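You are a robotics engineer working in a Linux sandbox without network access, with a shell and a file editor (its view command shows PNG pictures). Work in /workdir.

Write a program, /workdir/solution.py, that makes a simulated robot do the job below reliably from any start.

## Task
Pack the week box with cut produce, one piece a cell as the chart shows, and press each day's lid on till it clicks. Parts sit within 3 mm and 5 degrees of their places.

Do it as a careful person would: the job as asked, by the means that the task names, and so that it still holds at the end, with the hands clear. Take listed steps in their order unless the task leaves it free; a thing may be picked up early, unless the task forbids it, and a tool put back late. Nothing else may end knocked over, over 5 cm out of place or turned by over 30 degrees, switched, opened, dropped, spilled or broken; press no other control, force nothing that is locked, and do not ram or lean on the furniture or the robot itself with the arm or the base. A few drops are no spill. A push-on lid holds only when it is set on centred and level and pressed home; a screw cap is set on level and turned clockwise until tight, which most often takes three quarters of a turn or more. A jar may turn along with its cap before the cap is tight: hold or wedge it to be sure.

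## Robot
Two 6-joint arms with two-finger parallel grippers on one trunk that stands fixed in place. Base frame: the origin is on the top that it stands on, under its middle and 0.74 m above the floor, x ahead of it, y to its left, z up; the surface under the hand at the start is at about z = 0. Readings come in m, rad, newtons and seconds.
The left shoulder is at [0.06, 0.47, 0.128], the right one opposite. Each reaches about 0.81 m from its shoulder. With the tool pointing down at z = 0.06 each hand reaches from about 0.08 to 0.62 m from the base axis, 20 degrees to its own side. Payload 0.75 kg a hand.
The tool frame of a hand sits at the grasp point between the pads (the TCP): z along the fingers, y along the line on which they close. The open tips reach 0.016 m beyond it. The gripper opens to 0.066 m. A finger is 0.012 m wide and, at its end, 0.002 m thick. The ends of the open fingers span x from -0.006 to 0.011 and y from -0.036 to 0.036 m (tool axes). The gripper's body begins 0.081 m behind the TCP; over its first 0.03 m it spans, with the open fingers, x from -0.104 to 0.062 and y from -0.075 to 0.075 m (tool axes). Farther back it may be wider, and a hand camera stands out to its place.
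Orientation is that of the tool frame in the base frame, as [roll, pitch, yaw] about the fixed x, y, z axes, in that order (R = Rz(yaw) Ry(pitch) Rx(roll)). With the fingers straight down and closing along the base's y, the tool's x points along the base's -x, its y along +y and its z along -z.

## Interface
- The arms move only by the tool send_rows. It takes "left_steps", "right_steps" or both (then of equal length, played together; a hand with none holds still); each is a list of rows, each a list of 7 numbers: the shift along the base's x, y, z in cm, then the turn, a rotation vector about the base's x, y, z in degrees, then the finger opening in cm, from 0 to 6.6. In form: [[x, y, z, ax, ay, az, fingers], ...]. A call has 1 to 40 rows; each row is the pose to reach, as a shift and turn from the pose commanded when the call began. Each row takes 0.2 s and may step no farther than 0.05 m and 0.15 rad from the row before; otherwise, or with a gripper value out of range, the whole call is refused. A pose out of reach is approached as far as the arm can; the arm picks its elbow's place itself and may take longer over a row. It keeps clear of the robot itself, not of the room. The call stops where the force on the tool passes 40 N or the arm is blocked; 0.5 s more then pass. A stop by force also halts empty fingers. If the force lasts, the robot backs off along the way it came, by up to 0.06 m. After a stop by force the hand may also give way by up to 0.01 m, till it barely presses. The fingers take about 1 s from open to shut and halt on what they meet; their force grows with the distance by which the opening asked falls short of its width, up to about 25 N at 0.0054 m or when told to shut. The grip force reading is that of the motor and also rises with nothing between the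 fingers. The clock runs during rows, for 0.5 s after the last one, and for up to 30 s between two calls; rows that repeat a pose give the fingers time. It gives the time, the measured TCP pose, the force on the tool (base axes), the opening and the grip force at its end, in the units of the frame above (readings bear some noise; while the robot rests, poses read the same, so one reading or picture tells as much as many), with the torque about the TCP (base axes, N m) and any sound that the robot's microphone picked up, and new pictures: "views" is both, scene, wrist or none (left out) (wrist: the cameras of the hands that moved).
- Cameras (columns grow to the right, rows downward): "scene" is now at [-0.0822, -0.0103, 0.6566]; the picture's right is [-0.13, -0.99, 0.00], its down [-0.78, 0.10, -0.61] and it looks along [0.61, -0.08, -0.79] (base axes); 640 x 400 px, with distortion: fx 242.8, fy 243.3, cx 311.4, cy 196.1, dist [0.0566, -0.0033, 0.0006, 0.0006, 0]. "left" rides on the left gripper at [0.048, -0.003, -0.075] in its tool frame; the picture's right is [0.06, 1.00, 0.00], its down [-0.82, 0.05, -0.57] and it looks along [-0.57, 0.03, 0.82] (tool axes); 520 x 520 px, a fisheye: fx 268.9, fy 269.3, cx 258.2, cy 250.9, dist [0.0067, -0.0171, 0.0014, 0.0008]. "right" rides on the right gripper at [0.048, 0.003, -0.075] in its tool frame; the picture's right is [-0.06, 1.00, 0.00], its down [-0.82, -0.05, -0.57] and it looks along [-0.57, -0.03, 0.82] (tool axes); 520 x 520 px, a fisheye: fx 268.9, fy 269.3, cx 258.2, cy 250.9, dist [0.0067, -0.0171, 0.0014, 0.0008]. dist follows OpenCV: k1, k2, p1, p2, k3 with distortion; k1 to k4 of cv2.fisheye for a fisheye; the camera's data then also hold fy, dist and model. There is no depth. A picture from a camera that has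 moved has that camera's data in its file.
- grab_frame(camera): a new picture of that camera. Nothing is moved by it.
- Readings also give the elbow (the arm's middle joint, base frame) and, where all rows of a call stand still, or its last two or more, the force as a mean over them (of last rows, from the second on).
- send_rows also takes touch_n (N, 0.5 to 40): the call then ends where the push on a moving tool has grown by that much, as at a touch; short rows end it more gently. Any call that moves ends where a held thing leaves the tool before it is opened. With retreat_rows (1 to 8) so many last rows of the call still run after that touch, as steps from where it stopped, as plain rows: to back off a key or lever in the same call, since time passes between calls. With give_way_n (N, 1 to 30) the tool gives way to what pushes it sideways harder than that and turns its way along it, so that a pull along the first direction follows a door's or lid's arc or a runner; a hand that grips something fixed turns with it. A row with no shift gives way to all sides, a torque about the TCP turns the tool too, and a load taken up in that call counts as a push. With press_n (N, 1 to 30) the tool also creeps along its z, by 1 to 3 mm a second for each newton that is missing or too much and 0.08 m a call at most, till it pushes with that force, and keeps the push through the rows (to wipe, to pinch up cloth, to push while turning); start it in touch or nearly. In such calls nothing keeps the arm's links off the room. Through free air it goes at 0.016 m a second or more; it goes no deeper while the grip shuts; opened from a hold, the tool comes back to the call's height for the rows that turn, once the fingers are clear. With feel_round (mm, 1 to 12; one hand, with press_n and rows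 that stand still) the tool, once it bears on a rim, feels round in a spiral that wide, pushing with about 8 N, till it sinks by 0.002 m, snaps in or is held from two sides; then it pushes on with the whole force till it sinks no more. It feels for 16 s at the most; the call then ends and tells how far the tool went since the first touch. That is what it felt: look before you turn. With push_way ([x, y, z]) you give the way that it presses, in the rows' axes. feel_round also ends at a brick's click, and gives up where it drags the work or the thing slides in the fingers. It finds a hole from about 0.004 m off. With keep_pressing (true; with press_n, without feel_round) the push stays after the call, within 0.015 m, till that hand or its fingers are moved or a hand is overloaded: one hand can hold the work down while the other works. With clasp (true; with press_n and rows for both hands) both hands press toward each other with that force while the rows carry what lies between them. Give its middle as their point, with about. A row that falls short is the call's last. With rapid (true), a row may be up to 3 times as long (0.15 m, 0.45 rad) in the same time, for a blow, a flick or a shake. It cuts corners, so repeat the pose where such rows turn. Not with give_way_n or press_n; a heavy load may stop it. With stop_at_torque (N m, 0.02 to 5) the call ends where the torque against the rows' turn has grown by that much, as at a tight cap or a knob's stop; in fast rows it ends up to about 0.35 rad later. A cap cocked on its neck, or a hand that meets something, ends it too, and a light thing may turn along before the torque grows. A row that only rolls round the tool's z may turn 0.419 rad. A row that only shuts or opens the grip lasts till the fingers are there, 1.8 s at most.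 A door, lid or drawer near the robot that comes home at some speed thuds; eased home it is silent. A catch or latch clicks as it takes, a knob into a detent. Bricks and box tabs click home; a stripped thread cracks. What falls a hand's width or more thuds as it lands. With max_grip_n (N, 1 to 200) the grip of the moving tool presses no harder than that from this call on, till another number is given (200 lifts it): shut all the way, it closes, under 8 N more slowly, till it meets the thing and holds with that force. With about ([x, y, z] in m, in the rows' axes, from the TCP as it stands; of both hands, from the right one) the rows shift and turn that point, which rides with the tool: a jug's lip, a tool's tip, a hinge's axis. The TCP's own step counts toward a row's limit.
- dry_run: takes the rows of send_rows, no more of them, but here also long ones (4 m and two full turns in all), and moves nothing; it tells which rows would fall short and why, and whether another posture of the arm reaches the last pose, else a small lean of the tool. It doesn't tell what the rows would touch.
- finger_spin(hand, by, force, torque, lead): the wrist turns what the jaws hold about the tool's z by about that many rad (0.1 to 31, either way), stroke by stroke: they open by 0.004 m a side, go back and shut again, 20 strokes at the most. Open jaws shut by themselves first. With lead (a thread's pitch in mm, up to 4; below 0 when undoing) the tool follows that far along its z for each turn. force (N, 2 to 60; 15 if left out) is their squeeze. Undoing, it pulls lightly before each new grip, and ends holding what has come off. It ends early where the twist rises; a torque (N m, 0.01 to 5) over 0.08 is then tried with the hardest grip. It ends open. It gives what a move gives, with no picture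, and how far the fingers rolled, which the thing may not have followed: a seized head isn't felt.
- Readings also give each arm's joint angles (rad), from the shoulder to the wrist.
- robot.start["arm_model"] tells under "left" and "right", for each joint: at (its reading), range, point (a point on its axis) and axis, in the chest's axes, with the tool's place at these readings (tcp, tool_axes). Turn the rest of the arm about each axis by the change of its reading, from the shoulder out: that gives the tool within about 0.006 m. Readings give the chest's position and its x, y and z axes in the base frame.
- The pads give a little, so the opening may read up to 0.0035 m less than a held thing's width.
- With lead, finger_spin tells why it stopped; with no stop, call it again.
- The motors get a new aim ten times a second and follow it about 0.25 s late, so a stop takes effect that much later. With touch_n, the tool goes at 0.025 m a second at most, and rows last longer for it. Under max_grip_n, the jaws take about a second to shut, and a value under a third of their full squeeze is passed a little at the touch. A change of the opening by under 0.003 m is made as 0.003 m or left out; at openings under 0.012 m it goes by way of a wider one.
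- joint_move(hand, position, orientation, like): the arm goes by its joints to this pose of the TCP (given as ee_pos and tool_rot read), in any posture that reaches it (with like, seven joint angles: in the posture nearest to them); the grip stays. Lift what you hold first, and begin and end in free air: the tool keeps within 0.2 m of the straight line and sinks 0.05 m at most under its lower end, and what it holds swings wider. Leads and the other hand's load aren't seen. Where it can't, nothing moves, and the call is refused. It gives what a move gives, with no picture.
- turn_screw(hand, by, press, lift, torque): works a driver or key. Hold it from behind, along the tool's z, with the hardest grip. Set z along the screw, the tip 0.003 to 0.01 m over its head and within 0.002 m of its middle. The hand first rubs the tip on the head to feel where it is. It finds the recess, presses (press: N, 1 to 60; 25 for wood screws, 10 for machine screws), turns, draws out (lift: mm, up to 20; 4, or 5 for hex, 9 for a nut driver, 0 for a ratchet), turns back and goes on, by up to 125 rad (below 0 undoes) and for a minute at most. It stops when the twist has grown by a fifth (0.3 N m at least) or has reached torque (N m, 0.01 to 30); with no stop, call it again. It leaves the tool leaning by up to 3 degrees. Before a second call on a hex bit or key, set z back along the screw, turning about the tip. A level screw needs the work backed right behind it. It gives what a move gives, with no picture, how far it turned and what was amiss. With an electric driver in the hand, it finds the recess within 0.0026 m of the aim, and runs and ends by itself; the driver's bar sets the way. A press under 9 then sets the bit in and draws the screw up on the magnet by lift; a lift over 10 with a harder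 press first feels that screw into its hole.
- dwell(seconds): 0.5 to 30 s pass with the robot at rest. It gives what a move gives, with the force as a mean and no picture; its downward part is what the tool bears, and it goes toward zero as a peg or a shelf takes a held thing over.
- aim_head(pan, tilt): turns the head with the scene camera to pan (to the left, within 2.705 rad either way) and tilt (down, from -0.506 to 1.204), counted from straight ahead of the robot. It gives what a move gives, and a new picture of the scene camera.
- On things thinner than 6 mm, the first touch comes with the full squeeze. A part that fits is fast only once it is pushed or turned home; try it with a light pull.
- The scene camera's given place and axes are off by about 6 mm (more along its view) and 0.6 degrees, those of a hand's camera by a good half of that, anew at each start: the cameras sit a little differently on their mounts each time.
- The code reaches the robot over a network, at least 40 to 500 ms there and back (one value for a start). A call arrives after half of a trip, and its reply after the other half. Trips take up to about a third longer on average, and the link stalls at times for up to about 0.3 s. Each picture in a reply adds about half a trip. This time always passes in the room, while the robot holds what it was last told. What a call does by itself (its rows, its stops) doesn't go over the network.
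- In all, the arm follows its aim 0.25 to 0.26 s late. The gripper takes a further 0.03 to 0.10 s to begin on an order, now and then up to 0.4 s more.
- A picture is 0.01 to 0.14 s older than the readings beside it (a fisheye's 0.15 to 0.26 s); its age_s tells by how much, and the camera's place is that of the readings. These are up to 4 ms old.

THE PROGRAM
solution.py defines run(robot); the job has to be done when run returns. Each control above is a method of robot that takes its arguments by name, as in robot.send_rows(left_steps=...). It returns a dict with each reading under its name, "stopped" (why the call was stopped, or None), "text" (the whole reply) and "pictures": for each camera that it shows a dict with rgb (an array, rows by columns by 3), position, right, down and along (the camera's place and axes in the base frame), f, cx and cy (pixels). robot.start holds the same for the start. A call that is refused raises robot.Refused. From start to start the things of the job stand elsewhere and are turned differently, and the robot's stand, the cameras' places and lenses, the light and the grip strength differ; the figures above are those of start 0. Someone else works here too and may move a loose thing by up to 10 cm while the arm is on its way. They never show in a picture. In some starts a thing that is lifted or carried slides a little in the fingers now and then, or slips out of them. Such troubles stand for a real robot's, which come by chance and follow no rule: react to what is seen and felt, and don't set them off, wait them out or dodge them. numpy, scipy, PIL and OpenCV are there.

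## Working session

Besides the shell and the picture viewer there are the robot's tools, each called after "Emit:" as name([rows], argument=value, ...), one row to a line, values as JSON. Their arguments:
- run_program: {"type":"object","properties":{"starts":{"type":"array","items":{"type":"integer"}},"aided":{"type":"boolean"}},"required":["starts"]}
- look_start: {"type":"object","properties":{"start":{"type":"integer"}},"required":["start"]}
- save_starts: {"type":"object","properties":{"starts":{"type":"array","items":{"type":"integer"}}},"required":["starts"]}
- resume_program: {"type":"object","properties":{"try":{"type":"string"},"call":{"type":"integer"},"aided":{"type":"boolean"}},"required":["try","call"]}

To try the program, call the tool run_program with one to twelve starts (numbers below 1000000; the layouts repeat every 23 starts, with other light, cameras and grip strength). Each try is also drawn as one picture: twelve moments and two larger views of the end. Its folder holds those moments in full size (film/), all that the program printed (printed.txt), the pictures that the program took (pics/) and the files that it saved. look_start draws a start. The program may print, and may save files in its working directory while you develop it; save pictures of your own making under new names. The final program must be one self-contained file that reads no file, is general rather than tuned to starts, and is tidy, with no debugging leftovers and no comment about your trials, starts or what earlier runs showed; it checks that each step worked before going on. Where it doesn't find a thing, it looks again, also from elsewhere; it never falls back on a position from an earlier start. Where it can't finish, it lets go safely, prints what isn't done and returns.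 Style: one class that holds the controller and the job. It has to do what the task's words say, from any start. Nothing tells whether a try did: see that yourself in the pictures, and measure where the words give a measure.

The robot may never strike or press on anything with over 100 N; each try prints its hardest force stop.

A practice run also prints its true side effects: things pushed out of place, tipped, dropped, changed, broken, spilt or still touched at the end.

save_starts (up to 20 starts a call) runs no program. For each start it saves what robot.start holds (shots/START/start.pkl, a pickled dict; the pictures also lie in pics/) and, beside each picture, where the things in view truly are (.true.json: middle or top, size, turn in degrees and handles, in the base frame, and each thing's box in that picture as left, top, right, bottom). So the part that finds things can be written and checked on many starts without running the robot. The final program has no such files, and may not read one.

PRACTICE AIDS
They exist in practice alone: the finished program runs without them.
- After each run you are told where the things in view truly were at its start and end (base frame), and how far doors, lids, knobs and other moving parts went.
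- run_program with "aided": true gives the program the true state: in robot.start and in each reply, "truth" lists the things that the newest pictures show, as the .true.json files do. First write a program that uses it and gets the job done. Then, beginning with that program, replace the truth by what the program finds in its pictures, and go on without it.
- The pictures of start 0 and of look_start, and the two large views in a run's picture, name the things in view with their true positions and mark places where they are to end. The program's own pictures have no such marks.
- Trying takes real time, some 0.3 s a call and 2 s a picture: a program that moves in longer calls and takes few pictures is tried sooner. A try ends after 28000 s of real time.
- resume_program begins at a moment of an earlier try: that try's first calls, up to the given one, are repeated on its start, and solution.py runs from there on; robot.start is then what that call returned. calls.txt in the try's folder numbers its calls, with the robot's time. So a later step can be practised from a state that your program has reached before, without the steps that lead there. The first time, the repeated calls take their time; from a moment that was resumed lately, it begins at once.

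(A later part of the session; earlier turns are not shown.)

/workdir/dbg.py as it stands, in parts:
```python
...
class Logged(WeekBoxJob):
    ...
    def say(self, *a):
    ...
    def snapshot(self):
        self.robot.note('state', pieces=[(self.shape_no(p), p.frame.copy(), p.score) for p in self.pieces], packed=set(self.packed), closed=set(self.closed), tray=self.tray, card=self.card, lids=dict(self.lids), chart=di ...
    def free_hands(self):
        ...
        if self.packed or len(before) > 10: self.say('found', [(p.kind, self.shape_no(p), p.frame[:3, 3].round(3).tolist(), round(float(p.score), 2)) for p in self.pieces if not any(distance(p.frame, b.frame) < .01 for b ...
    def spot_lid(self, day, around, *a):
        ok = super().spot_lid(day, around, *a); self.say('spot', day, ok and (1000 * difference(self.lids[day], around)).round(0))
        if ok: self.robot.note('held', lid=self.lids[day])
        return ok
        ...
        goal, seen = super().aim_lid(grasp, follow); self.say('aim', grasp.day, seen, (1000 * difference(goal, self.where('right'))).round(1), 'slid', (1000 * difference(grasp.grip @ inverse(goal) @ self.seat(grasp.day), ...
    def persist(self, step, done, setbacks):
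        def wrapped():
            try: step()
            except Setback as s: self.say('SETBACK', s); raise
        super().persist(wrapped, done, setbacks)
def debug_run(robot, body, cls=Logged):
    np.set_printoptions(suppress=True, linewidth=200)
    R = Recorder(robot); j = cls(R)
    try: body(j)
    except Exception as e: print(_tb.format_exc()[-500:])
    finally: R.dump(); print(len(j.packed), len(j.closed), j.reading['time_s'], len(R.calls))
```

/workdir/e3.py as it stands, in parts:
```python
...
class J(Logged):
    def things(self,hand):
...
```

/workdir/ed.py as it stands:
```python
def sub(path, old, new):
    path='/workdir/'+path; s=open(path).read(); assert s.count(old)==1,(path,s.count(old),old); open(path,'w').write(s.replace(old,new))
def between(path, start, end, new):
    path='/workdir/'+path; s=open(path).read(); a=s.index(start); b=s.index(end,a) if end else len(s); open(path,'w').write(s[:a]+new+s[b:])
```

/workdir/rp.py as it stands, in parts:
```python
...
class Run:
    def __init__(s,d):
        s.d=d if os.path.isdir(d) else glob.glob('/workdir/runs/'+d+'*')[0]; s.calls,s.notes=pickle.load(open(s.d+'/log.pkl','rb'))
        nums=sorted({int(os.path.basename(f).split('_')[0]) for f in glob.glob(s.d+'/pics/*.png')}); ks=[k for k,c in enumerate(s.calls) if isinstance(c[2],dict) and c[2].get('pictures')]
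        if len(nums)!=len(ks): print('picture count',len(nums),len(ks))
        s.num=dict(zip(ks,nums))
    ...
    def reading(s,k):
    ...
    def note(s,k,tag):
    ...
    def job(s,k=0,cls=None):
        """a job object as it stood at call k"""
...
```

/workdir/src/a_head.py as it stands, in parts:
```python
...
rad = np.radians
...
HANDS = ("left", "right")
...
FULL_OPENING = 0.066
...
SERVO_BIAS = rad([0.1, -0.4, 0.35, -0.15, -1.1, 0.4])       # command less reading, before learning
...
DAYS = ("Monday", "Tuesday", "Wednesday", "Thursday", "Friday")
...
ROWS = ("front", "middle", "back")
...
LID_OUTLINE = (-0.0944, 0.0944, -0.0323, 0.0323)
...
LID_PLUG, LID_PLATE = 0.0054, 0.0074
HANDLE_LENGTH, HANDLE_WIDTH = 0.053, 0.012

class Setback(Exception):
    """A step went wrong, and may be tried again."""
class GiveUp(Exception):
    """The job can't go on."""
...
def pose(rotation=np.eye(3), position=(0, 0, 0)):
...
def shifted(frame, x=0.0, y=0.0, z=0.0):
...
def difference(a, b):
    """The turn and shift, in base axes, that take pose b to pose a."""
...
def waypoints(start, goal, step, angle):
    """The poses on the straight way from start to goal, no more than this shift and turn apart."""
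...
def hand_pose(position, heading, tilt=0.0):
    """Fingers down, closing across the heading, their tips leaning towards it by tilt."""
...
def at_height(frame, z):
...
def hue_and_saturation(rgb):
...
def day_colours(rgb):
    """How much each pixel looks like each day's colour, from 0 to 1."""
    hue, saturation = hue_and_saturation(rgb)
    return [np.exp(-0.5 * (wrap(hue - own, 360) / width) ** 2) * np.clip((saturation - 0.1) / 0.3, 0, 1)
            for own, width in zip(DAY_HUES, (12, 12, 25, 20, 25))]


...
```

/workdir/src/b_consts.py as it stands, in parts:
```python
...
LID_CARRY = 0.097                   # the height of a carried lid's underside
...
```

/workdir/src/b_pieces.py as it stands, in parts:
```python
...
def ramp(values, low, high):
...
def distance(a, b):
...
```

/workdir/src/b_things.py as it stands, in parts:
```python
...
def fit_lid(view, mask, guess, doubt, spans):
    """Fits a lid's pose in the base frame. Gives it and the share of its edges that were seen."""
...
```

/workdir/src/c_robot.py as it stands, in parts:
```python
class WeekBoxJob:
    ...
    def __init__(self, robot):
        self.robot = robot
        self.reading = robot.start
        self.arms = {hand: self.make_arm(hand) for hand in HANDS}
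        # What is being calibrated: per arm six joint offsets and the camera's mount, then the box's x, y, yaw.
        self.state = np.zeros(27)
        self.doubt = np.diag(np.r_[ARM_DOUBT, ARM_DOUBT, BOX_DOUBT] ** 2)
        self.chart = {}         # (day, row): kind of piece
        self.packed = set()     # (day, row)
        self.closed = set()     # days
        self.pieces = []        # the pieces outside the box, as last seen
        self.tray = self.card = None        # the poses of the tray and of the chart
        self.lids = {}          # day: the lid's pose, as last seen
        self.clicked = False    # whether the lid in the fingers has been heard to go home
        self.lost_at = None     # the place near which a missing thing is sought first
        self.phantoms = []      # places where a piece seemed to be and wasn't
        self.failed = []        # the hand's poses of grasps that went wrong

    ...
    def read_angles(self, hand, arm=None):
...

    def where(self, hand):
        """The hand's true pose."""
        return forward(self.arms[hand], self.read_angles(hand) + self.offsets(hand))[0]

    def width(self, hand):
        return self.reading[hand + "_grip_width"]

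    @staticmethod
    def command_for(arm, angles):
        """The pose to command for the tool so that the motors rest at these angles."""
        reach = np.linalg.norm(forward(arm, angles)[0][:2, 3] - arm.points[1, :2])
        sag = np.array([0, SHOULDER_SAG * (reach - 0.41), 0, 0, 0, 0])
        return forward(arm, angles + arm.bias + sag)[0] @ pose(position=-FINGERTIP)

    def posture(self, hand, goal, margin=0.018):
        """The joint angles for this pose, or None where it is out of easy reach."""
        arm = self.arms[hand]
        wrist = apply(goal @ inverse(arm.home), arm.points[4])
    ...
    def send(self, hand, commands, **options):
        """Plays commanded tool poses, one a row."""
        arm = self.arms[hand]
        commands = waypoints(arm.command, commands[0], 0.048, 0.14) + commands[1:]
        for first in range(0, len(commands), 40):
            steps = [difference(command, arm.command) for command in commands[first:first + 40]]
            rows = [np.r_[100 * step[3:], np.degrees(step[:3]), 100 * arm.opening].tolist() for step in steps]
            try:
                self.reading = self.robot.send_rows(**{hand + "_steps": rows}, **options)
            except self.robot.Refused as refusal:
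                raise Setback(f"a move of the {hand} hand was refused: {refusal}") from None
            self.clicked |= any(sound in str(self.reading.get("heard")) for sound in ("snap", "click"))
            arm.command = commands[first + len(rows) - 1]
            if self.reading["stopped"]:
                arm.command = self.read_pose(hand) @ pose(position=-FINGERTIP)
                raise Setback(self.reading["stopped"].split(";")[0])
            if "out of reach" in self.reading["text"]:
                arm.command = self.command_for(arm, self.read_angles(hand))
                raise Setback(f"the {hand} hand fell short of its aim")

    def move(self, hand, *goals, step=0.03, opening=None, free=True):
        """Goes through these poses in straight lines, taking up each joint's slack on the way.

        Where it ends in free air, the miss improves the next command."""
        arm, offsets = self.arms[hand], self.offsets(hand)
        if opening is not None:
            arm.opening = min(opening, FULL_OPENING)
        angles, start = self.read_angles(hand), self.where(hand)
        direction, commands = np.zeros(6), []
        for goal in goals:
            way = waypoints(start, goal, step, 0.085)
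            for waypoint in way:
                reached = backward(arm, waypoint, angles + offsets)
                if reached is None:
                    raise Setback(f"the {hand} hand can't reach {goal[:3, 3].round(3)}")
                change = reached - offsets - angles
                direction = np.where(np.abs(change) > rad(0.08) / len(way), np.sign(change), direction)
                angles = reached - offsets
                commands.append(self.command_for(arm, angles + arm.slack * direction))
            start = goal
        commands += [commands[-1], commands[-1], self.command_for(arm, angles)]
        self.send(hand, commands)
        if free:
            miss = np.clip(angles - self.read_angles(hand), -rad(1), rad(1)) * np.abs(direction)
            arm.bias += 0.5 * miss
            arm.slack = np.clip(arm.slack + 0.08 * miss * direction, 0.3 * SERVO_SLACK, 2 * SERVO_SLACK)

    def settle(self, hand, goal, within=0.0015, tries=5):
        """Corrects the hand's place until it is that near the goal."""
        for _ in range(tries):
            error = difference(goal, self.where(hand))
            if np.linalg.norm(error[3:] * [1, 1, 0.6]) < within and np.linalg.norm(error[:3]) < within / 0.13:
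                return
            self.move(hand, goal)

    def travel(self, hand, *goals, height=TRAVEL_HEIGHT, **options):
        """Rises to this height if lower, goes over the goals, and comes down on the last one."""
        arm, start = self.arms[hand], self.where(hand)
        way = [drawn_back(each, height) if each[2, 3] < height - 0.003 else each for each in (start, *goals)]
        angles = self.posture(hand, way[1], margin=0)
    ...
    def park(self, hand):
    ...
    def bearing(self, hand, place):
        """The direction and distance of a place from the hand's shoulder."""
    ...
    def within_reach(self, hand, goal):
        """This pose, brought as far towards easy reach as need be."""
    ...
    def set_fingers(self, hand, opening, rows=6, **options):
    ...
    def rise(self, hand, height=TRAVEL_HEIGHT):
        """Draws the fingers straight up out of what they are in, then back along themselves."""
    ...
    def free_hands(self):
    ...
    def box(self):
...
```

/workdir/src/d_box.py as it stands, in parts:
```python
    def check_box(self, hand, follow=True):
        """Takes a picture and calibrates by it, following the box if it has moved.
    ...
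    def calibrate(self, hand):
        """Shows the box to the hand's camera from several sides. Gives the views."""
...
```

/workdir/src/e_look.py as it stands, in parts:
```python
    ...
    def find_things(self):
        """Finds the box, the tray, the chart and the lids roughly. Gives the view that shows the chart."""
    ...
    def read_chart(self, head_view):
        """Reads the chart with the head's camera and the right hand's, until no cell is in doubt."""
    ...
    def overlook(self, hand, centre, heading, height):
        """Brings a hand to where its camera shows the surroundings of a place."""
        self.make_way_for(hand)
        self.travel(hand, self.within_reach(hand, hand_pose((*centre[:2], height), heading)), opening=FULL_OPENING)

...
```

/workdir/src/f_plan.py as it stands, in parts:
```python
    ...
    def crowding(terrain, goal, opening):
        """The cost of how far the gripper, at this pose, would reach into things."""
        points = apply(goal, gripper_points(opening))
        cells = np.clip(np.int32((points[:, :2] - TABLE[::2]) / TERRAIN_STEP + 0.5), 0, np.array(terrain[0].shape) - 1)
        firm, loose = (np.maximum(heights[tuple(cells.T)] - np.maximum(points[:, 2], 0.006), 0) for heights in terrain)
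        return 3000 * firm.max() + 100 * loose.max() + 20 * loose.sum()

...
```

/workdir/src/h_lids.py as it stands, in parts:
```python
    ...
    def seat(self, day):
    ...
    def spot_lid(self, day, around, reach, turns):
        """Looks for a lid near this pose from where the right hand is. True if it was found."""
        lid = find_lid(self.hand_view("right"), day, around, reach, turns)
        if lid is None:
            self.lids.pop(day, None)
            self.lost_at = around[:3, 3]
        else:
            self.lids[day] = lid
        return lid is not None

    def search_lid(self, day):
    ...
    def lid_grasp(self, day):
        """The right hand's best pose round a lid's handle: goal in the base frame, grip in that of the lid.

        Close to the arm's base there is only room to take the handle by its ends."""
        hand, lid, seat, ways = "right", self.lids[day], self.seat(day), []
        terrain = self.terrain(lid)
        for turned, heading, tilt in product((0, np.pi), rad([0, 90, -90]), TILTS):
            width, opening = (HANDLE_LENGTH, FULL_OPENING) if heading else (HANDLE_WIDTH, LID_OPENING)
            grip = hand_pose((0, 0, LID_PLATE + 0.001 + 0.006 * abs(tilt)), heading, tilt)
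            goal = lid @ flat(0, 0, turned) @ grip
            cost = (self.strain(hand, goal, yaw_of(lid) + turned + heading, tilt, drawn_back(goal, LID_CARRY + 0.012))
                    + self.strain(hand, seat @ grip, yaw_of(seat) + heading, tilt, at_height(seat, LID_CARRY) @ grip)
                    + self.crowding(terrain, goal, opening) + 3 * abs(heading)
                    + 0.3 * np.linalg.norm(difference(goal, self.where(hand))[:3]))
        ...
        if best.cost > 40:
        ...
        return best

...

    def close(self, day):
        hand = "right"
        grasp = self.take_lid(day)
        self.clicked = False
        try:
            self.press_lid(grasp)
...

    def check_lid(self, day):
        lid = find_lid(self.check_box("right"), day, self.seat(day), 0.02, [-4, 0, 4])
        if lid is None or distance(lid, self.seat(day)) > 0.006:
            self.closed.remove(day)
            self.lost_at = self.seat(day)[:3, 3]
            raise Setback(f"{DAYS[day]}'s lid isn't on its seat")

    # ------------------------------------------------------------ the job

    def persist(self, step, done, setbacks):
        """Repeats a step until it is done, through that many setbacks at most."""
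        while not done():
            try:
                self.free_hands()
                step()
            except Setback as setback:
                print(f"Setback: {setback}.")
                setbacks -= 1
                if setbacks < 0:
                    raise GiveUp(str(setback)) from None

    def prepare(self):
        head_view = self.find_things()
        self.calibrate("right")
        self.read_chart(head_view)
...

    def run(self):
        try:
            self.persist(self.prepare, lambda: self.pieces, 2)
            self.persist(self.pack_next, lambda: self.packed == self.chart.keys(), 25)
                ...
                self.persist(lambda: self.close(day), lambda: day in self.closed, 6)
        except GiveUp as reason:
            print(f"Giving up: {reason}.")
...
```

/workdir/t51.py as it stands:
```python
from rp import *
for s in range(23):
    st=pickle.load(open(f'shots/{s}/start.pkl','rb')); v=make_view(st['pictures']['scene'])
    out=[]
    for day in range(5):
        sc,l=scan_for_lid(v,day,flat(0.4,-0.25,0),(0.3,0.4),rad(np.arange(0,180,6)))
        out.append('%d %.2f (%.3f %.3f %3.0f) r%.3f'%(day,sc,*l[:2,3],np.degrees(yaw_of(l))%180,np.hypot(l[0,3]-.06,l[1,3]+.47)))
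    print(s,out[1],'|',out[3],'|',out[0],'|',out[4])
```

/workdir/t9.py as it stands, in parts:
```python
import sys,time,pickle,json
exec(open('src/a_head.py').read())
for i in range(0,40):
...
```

View /workdir/v/b.png

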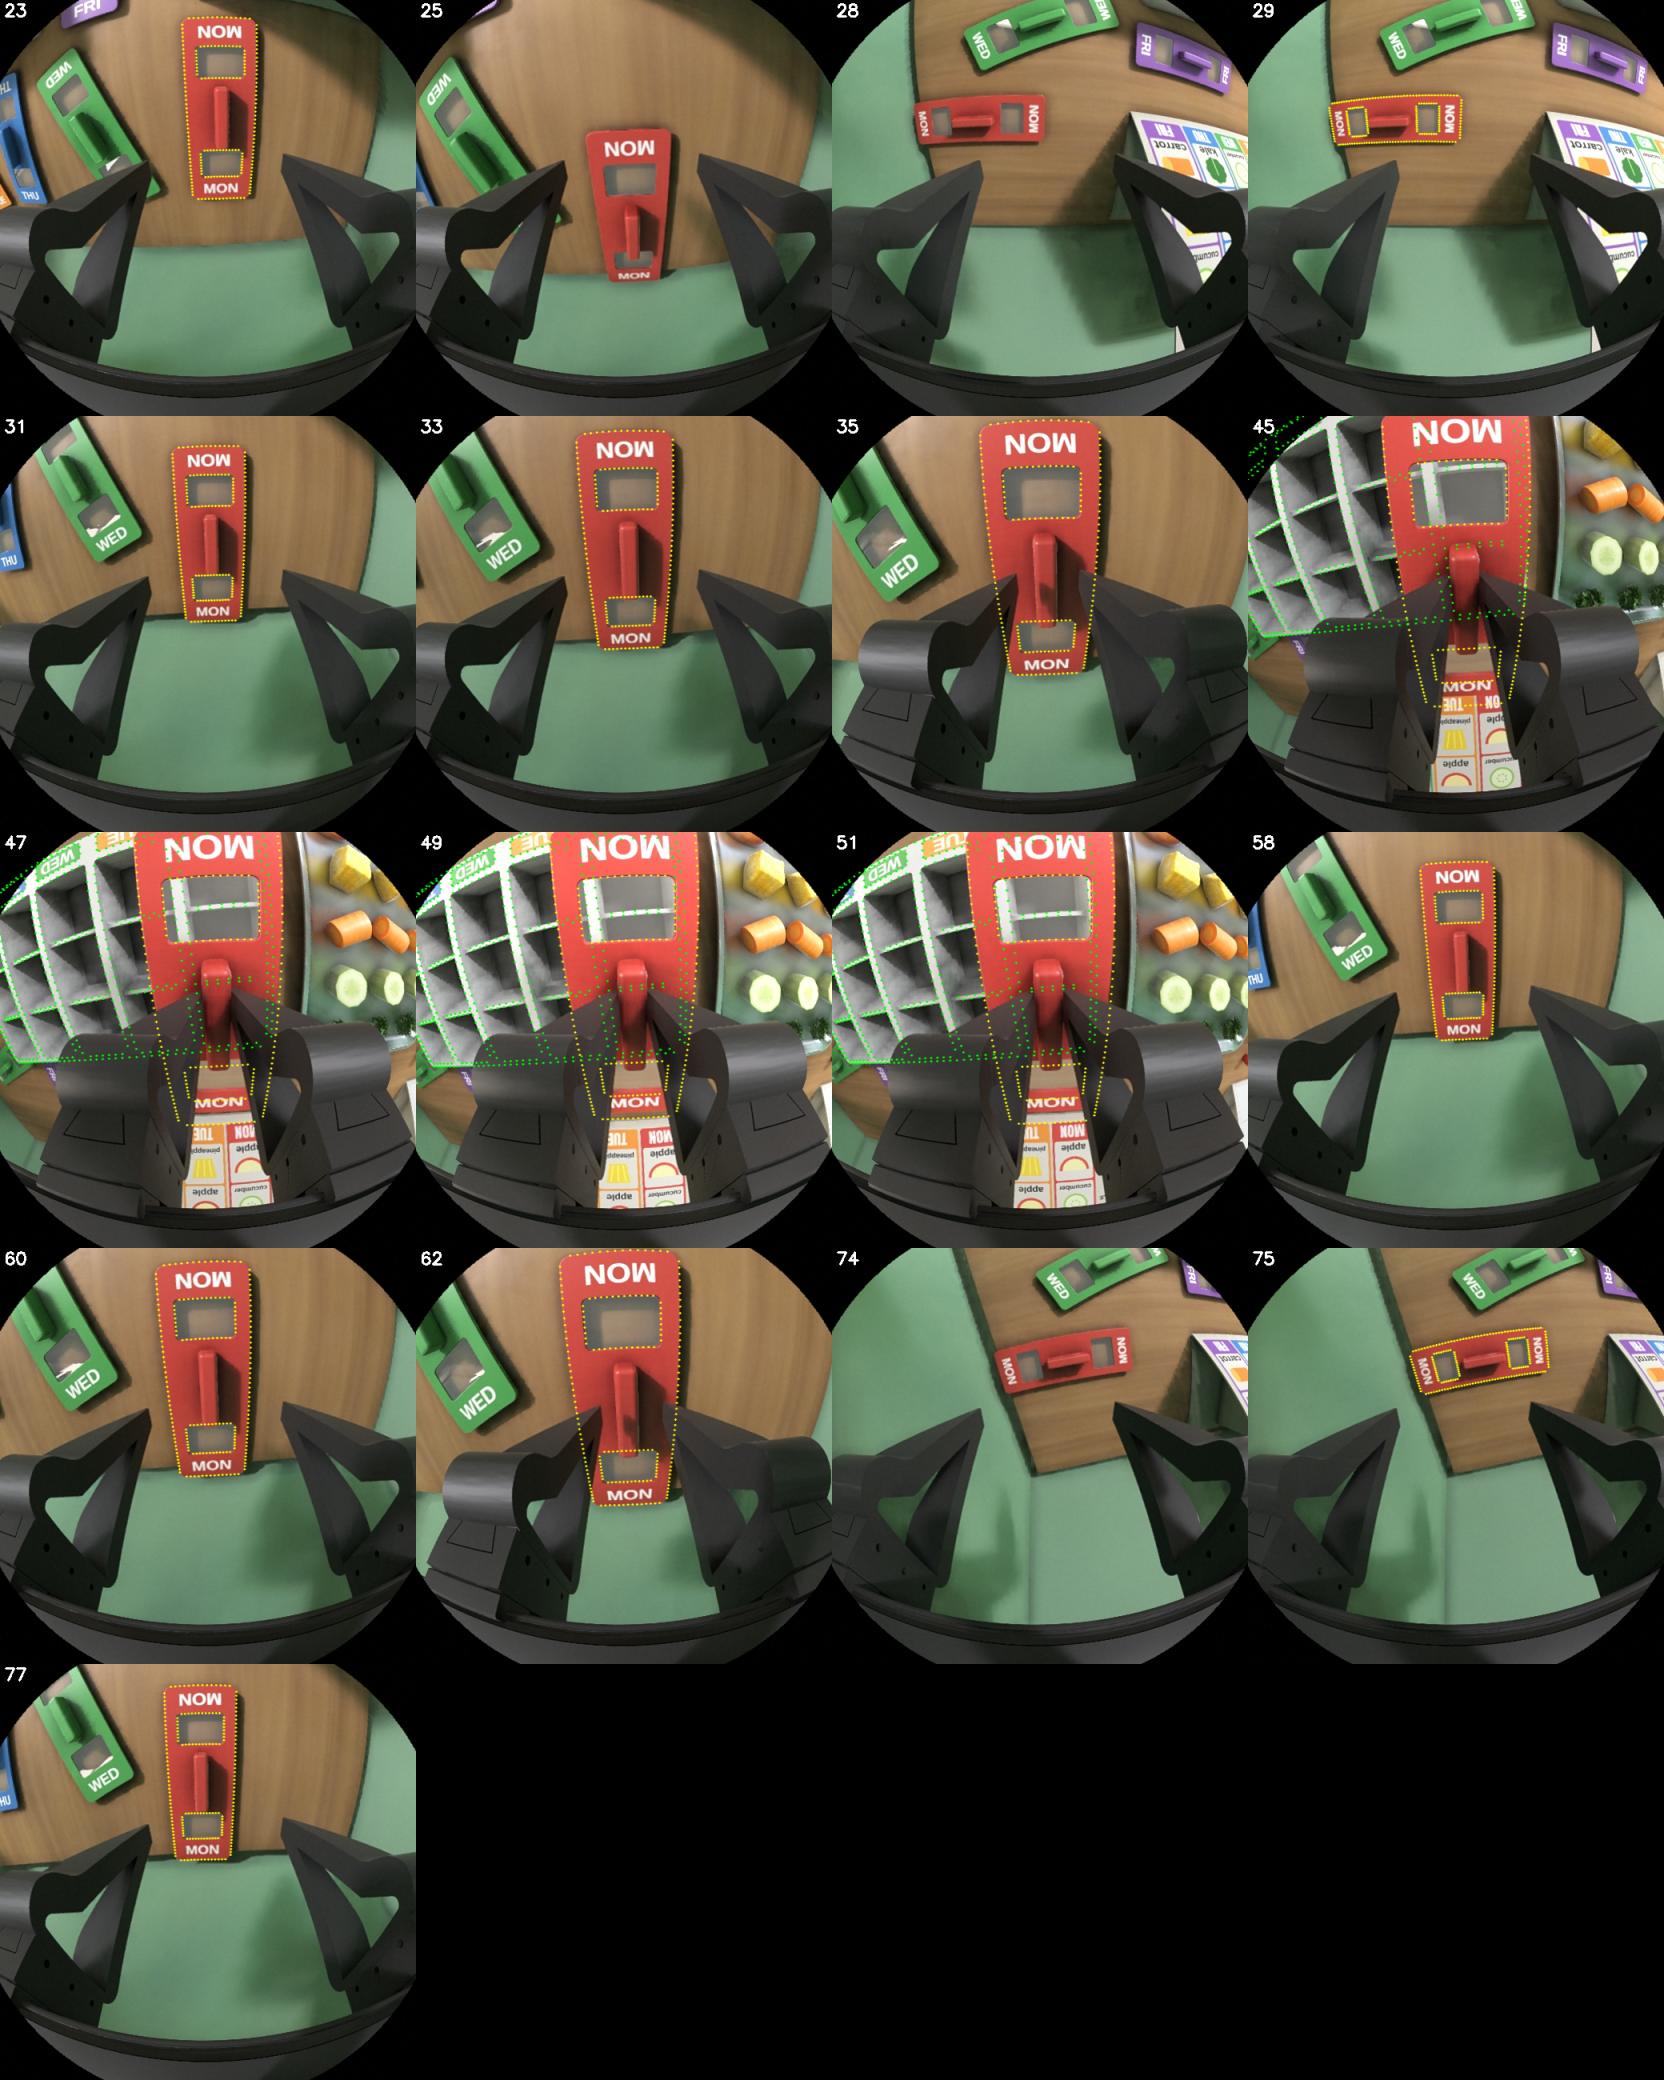

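View /workdir/v/a.png

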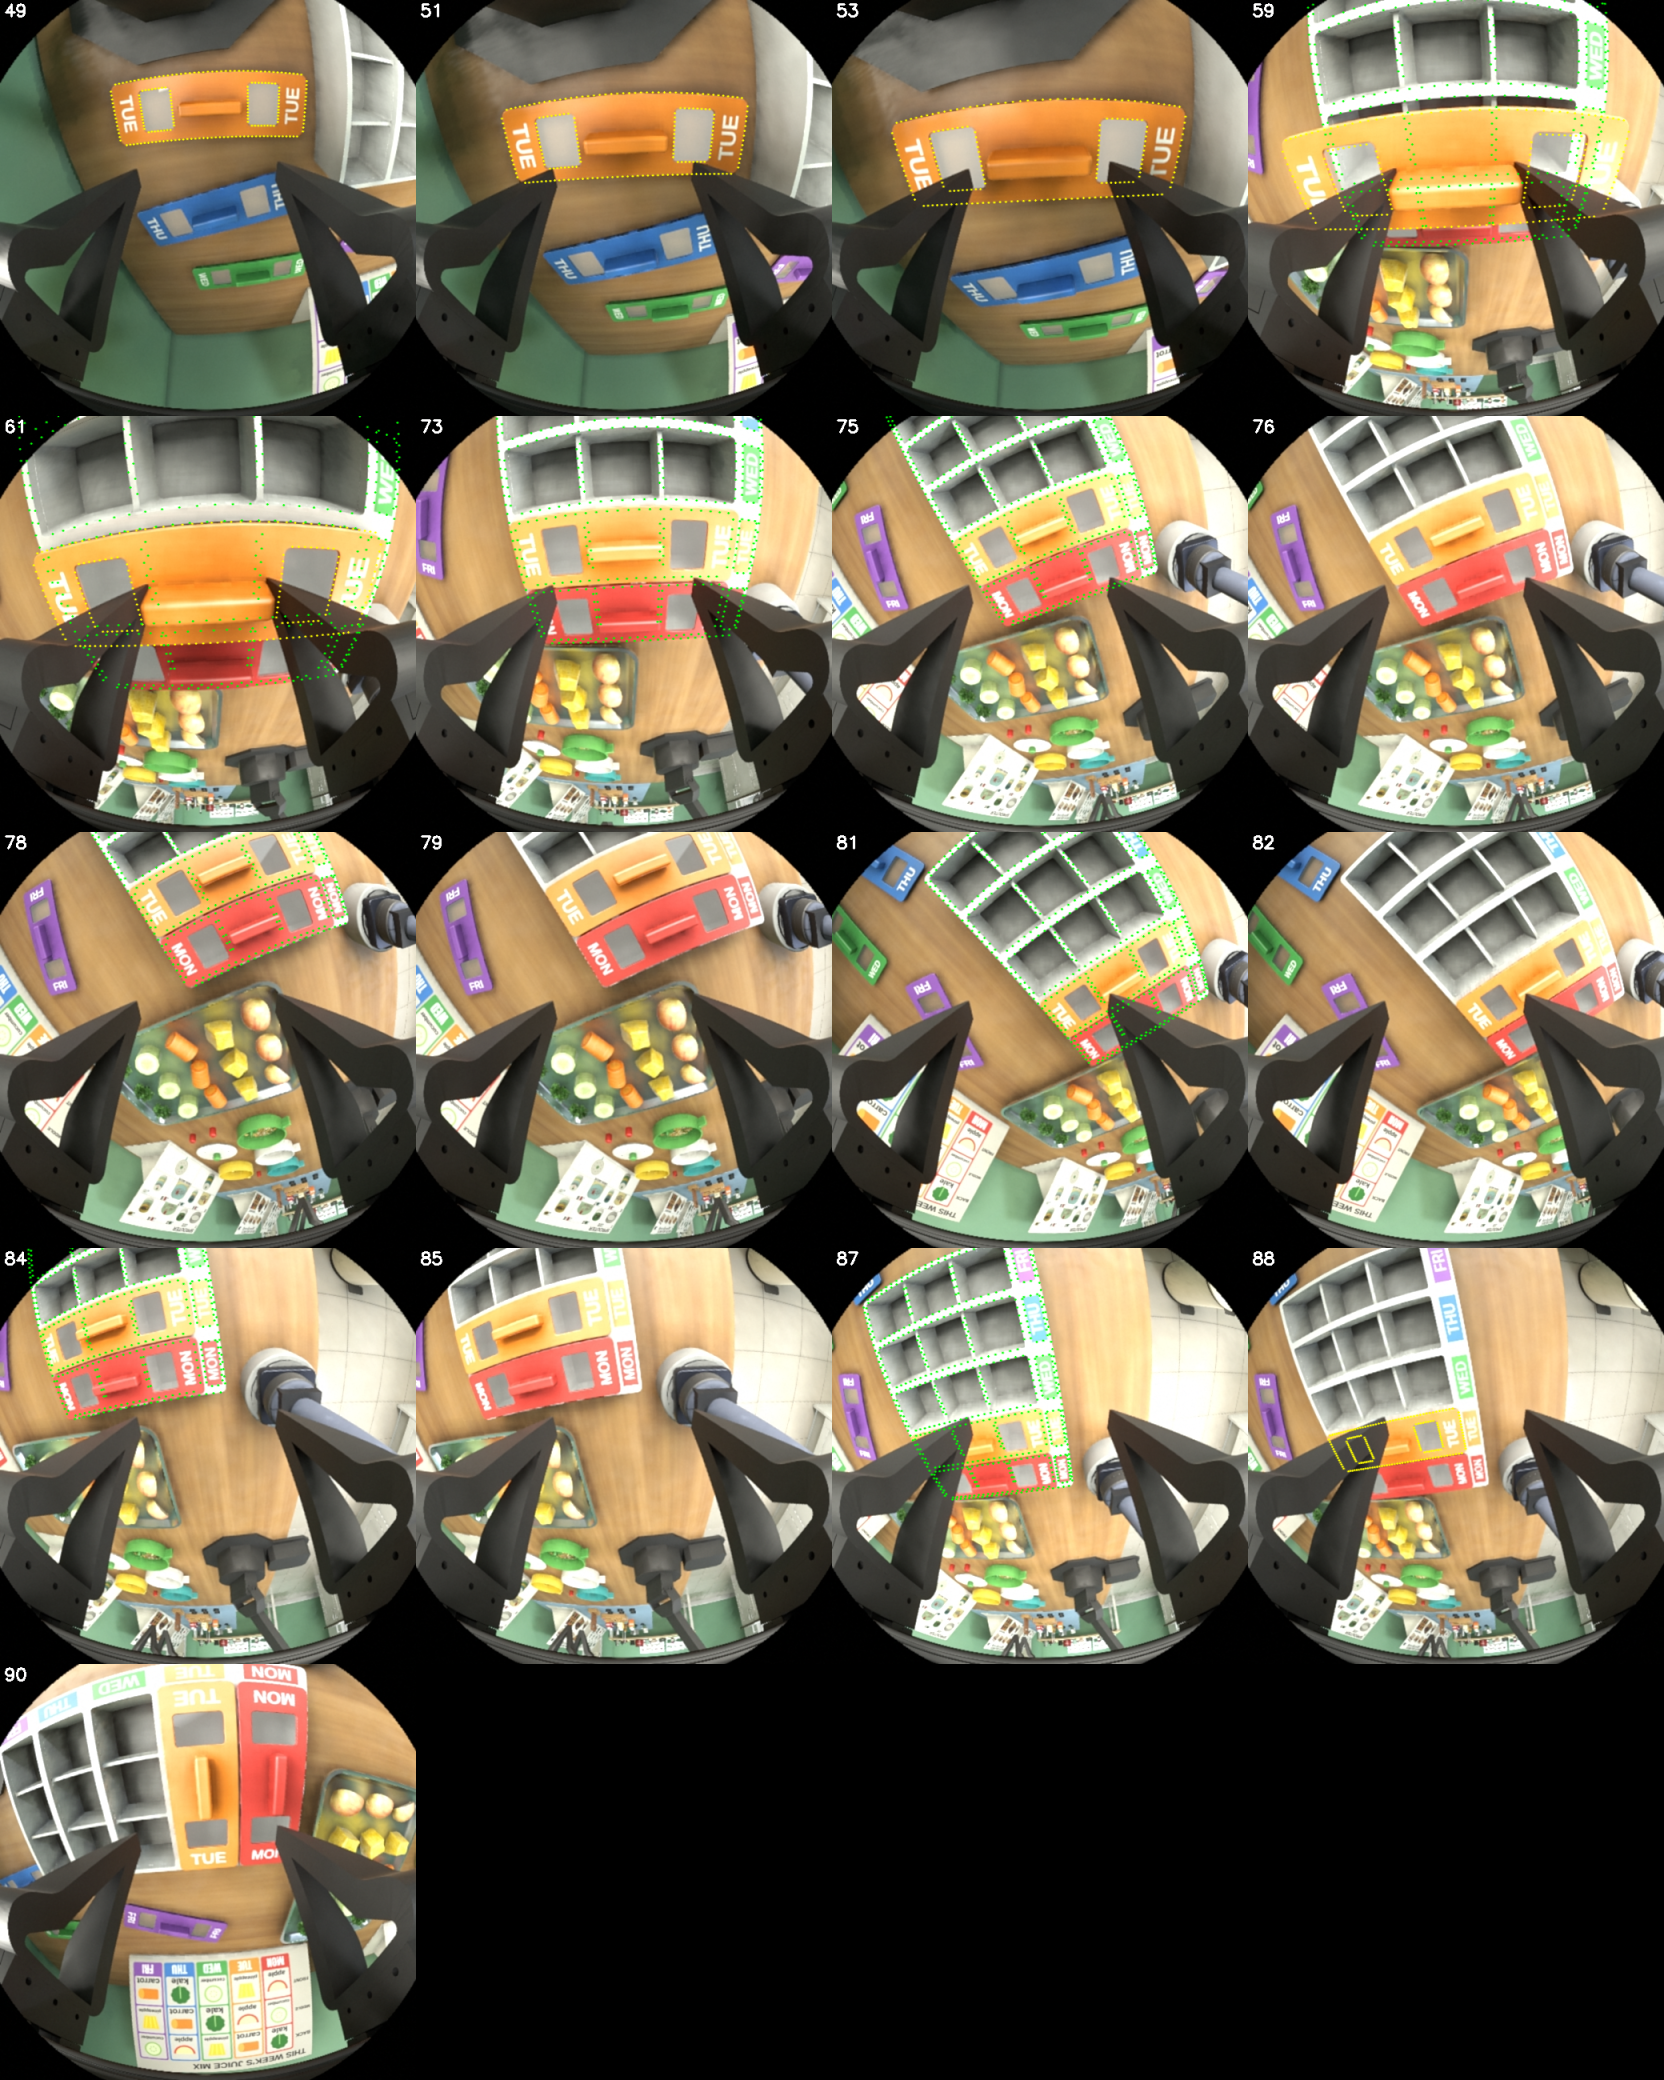

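```bash
cd /workdir && cat > t55.py <<'E'
from rp import *
for d in ['016_start1','016_start14','016_start3','016_start4','016_start5','019_start11']:
    r=Run(d)
    for h in HANDS:
        B=np.degrees([n['arms'][h].bias-SERVO_BIAS for c,t,n in r.notes if t=='state'])
        print(d,h,B.min(0).round(1),B.max(0).round(1))
r=Run('019_start11')
for k in (73,76): print(np.round(r.calls[k][1]['right_steps'],1)[[0,1,2,-3,-1]]); print(r.calls[k][2]['right_joint angles'])
j=r.job(77); st=r.note(72,'state'); j.arms=st['arms']; j.tray=st['tray']; j.card=st['card']; j.lids=dict(st['lids']); j.lids[0]=r.note(77,'held')['lid']
a=j.arms['right']; a.command=j.command_for(a,j.read_angles('right'))
g=j.lid_grasp(0); print(g.heading,g.goal)
def send(hand,cs,**k):
    for p,q in zip([a.command]+cs,cs): d=difference(q,p); print(np.linalg.norm(d[3:]),np.linalg.norm(d[:3]))
j.send=send; j.move('right',g.goal@pose(position=[0,0,-.06]))
E
python3 t55.py
```

```text
016_start1 left [-0.2 -0.2 -1.1 -0.  -0.3 -0.2] [0.3 0.5 0.  0.3 0.5 0.6]
016_start1 right [-0.8 -0.1 -1.2 -0.3 -1.3 -1. ] [0.8 0.9 0.1 0.8 0.5 1.1]
016_start14 left [-0.2 -0.2 -1.1 -0.  -0.3 -0.2] [0.3 0.5 0.  0.3 0.5 0.6]
016_start14 right [-0.8 -0.1 -1.2 -0.3 -1.3 -1. ] [0.8 0.9 0.1 0.8 0.5 1.1]
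016_start3 left [-0.2 -0.1 -1.3 -0.  -0.3 -0.4] [0.3 0.6 0.  0.5 0.8 0.3]
016_start3 right [-0.1 -0.1 -1.  -0.2 -0.7 -0.4] [0.4 0.7 0.2 0.5 0.4 0.4]
016_start4 left [-0.3 -0.1 -1.4 -0.  -0.1 -0.3] [0.4 0.6 0.  0.3 0.5 0.4]
016_start4 right [-0.1  0.  -0.7 -0.5 -0.5 -0.4] [0.5 0.8 0.  0.4 0.4 0.7]
016_start5 left [-0.4 -0.1 -0.9 -0.8 -0.2 -0.8] [0.4 0.6 0.  0.6 1.1 0.7]
016_start5 right [-0.9  0.  -1.8 -0.5 -3.2 -0.8] [0.6 1.8 0.5 1.  0.7 1.3]
019_start11 left [ 0.3  0.1  0.1 -0.1 -0.3  0.3] [ 0.3  0.1  0.1 -0.1 -0.3  0.3]
019_start11 right [-5.  -0.  -0.9 -0.6 -0.  -0.2] [-0.   0.5 -0.1 -0.   0.8  0.1]
[[ 0.1  0.1  0.3  0.5 -0.2 -0.3  6.6]
 [-0.  -0.1  2.  -0.  -1.   4.5  6.6]
 [-0.1 -0.1  2.6 -0.1 -0.7  9.   6.6]
 [-2.1 -0.4 11.4 -1.3  4.  81.9  6.6]
 [-1.9 -0.3 10.2 -0.3  5.1 81.8  6.6]]
[-0.173, 0.653, 0.0, 0.607, -0.061, 1.859, -0.01]
[[ -0.2  -1.3   0.9  -0.   -1.3  -4.2   6.6]
 [ -0.4  -2.6   1.7  -0.1  -2.6  -8.4   6.6]
 [ -0.3  -2.4   1.2  -0.   -3.1 -13.    6.6]
 [  1.7   0.1  -8.7   0.4  -7.8 -82.2   6.6]
 [  1.7   0.1  -7.5   1.4  -9.  -82.1   6.6]]
[-0.093, 0.642, 0.0, 0.906, -0.093, 1.546, 1.421]
0.0 [[ 0.0234  0.9997  0.0085  0.5829]
 [ 0.9997 -0.0233 -0.0052 -0.5291]
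 [-0.005   0.0086 -1.      0.0115]
 [ 0.      0.      0.      1.    ]]
0.01882234740121618 0.0278015167929634
0.050816230594031016 0.055027690976997425
0.0 0.0
0.0 0.0
0.012490476191818072 0.02428940638541115
```

```bash
cd /workdir && cat > p1.py <<'E'
from ed import *
sub('rp.py',"s.d=d if os.path.isdir(d) else glob.glob('/workdir/runs/'+d+'*')[0]","s.d=d if os.path.isdir(d) else sorted(glob.glob('/workdir/runs/'+d+'*'))[0]")
sub('src/a_head.py','= 0.053, 0.012','= 0.055, 0.012')
sub('src/a_head.py','''    hue, saturation = hue_and_saturation(rgb)
    return [np.exp''','''    hue, saturation = hue_and_saturation(rgb)
    hue = hue - 22 * ramp(np.float32(rgb[..., 1]), 128, 255) * ramp(np.float32(rgb[..., 0]), 235, 255)      # strong light turns red to yellow
    return [np.exp''')
sub('src/c_robot.py','''        commands = waypoints(arm.command, commands[0], 0.048, 0.14) + commands[1:]
''','''        commands = [each for ends in zip([arm.command] + commands, commands) for each in waypoints(*ends, 0.048, 0.14)]
''')
sub('src/c_robot.py','''            arm.bias += 0.5 * miss
''','''            arm.bias = np.clip(arm.bias + 0.5 * miss, SERVO_BIAS - rad(2.5), SERVO_BIAS + rad(2.5))
''')
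sub('src/c_robot.py','''                return
            self.move(hand, goal)

''','''                return
            self.move(hand, goal)
        if np.linalg.norm(difference(goal, self.where(hand))[3:]) > 0.006:
            raise Setback(f"the {hand} hand doesn't get to its place")

''')
sub('src/c_robot.py','''        self.clicked = False    # whether''','''        self.right_edge = -0.57     # how far to the right the table is known to be free of walls
        self.clicked = False    # whether''')
sub('src/f_plan.py','''    @staticmethod
    def crowding(terrain, goal, opening):
        """The cost of how far the gripper, at this pose, would reach into things."""''','''    def crowding(self, terrain, goal, opening):
        """The cost of how far the gripper, at this pose, would reach into things or beyond the known room."""''')
sub('src/f_plan.py','''100 * loose.max() + 20 * loose.sum()''','''100 * loose.max() + 20 * loose.sum() + 200 * np.clip(self.right_edge - points[:, 1].min(), 0, 0.05)''')
sub('src/e_look.py','''        self.travel(hand, self.within_reach(hand, hand_pose((*centre[:2], height), heading)), opening=FULL_OPENING)''','''        place = centre[0], max(centre[1], self.right_edge + 0.1), height
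        self.travel(hand, self.within_reach(hand, hand_pose(place, heading)), opening=FULL_OPENING)''')
sub('src/e_look.py','''                    self.lids[day] = lid
''','''                    self.note_lid(day, lid)
''')
sub('src/h_lids.py','''        else:
            self.lids[day] = lid
''','''        else:
            self.note_lid(day, lid)
''')
sub('src/h_lids.py','''    def spot_lid(''','''    def note_lid(self, day, lid):
        self.lids[day] = lid
        self.right_edge = min(self.right_edge, lid[1, 3] - LID_OUTLINE[1] * abs(lid[1, 0]))

    def spot_lid(''')
sub('src/h_lids.py','at_height(seat, LID_CARRY) @ grip','shifted(seat, z=0.06) @ grip')
between('src/h_lids.py','''    def check_lid(''','''    def prepare(''','''    def check_lid(self, day):
        """Looks whether a lid is on its seat. One that has clicked holds the box, and is never lifted again."""
        for turned in rad([0, -50]):
            if turned:
                self.overlook("right", self.seat(day)[:3, 3], self.bearing("right", self.seat(day)[:3, 3])[0] + turned, 0.17)
            view = self.check_box("right")
            lid, share = fit_lid(view, view.mask, self.seat(day), (0.01, 0.01, 0.03, 0.003, 0.003, 0.002), (5, 3, 2, 1.5))
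            if share > 0.5 and distance(lid, self.seat(day)) < 0.003:
                return
        print(f"{DAYS[day]}'s lid has clicked, but isn't seen on its seat.")

    # ------------------------------------------------------------ the job

    def persist(self, tries, step, *arguments):
        """Does a step, and after a setback does it again."""
        for _ in range(tries):
            try:
                self.free_hands()
                return step(*arguments)
            except Setback as setback:
                print(f"Setback: {setback}.")
        raise GiveUp(f"{tries} setbacks in a row")

''')
between('src/h_lids.py','''            self.persist(self.prepare''','''        except GiveUp as reason''','''            self.persist(3, self.prepare)
            for _ in range(4 * len(self.chart)):
                if self.packed != self.chart.keys():
                    self.persist(12, self.pack_next)
            for day in range(len(DAYS)):
                if all((day, row) in self.packed for row in range(len(ROWS))):
                    self.persist(8, self.close, day)
''')
sub('src/h_lids.py','''    def close(self, day):
        hand = "right"
''','''    def close(self, day):
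        hand = "right"
        if day in self.closed:
            return
''')
between('dbg.py','    def persist(','def debug_run','''    def persist(self, tries, step, *a):
        def wrapped(*a):
            try: step(*a)
            except Setback as s: self.say('SETBACK', s); raise
        super().persist(tries, wrapped, *a)
''')
sub('dbg.py','lost_at=self.lost_at,','lost_at=self.lost_at, right_edge=self.right_edge,')
E
python3 p1.py; cat > e6.py <<'E'
def run(robot):
    def body(j):
        hv=j.find_things(); j.calibrate('right'); j.read_chart(hv); j.lost_at=j.box[:3,3]
        for day in (0,1): j.persist(4,j.close,day)
        j.park('right')
        h='right'; A=hand_pose((0.1,-0.2,0.12),rad(60))
        def probe(tag):
            for k in range(2):
                j.move(h,shifted(A,.03,.03,.03),free=False); j.move(h,A,free=False)
            print(tag,(1000*difference(j.where(h),A)).round(1))
        j.travel(h,A); j.set_fingers(h,0); j.settle(h,A); probe('before')
        try:
            j.move(h,at_height(A,0.004),free=False)
            for k in range(20): j.send(h,[shifted(j.arms[h].command,z=-.002*i) for i in (1,2,3)])
        except Setback as s: print(s, j.reading['right_ee_pos'])
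        j.rise(h); probe('after stop')
        c=j.arms[h].command; j.reading=j.robot.joint_move(hand=h,position=c[:3,3].tolist(),orientation=Rotation.from_matrix(c[:3,:3]).as_euler('xyz').tolist(),like=j.reading['right_joint angles']); probe('after joint move')
        j.travel(h,hand_pose((0.2,-0.47,0.12),rad(90)))
        try: j.move(h,hand_pose((0.2,-0.47,0.045),rad(90)),free=False)
        except Setback as s: print(s)
        j.rise(h,.12); j.travel(h,A,free=False); probe('after short')
    debug_run(robot,body)
E
python3 build.py e6.py; python3 t51.py | awk '{print $1,$3,$10,$17,$24}' | tr '\n' ';'
```

```text
0 0.48 0.70 0.50 0.40;1 0.66 0.74 0.57 0.58;2 0.62 0.78 0.41 0.63;3 0.57 0.70 0.51 0.41;4 0.41 0.58 0.45 0.36;5 0.51 0.73 0.49 0.69;6 0.42 0.65 0.45 0.22;7 0.48 0.68 0.49 0.35;8 0.51 0.74 0.54 0.57;9 0.38 0.68 0.53 0.33;10 0.56 0.74 0.56 0.71;11 0.67 0.75 0.51 0.54;12 0.63 0.78 0.55 0.47;13 0.60 0.72 0.52 0.48;14 0.62 0.76 0.54 0.59;15 0.63 0.80 0.58 0.72;16 0.61 0.84 0.59 0.64;17 0.51 0.64 0.45 0.13;18 0.66 0.78 0.58 0.44;19 0.47 0.73 0.51 0.58;20 0.63 0.78 0.58 0.63;21 0.53 0.75 0.53 0.63;22 0.71 0.80 0.64 0.68;
```

Emit:
run_program(starts=[11], aided=true)

```text
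start 11: the program ran to its end; ended at 206 s after 101 calls; force stops 1, the hardest at 49 N; side effects: none; picture: runs/020_start11/film.png
truly, at the start (base frame, m): week box middle [0.297, -0.157, 0.03], turned -88.0 degrees; kale floret middle [0.408, 0.259, 0.023], turned -82.0 degrees; cucumber round middle [0.343, 0.257, 0.024], turned -66.0 degrees; apple wedge middle [0.151, 0.248, 0.018], turned -65.0 degrees; carrot stub middle [0.28, 0.252, 0.019], turned -87.0 degrees; apple wedge middle [0.155, 0.175, 0.018], turned -105.0 degrees; pineapple cube middle [0.217, 0.248, 0.025], turned -87.0 degrees; pineapple cube middle [0.22, 0.177, 0.025], turned -63.0 degrees; kale floret middle [0.411, 0.188, 0.023], turned -88.0 degrees; cucumber round middle [0.348, 0.185, 0.024], turned -101.0 degrees; apple wedge middle [0.16, 0.103, 0.018], turned -106.0 degrees; carrot stub middle [0.282, 0.181, 0.019], turned -108.0 degrees; kale floret middle [0.414, 0.114, 0.023], turned -105.0 degrees; cucumber round middle [0.349, 0.112, 0.024], turned -67.0 degrees; pineapple cube middle [0.221, 0.108, 0.025], turned -102.0 degrees; carrot stub middle [0.286, 0.111, 0.019], turned -67.0 degrees
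truly, at the end (base frame, m): week box middle [0.297, -0.156, 0.03], turned -88.0 degrees; kale floret middle [0.408, 0.259, 0.023], turned -82.0 degrees; cucumber round middle [0.343, 0.257, 0.024], turned -66.0 degrees; apple wedge middle [0.151, 0.248, 0.018], turned -65.0 degrees; carrot stub middle [0.28, 0.252, 0.019], turned -87.0 degrees; apple wedge middle [0.155, 0.175, 0.018], turned -105.0 degrees; pineapple cube middle [0.217, 0.248, 0.025], turned -87.0 degrees; pineapple cube middle [0.22, 0.177, 0.025], turned -63.0 degrees; kale floret middle [0.411, 0.188, 0.023], turned -88.0 degrees; cucumber round middle [0.348, 0.185, 0.024], turned -101.0 degrees; apple wedge middle [0.16, 0.103, 0.018], turned -106.0 degrees; carrot stub middle [0.282, 0.181, 0.019], turned -108.0 degrees; kale floret middle [0.414, 0.114, 0.023], turned -105.0 degrees; cucumber round middle [0.349, 0.112, 0.024], turned -67.0 degrees; pineapple cube middle [0.221, 0.108, 0.025], turned -102.0 degrees; carrot stub middle [0.286, 0.111, 0.019], turned -67.0 degrees
before [ 2.9 -1.6 -0.9  1.1  0.5  1.1]
stopped in row 3 (right hand): the force on the tool passed its limit at 49 N (the readings are from after the stop) [0.1077, -0.1935, 0.0142]
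after stop [ 11.6  -7.3 -10.4   1.6   2.8  -2. ]
after joint move [  1.9  -4.5 -11.4   1.6   0.5  -4.7]
after short [-0.4 -0.4 -7.3  0.1 -1.6 -1.5]
0 2 206.4 102
```

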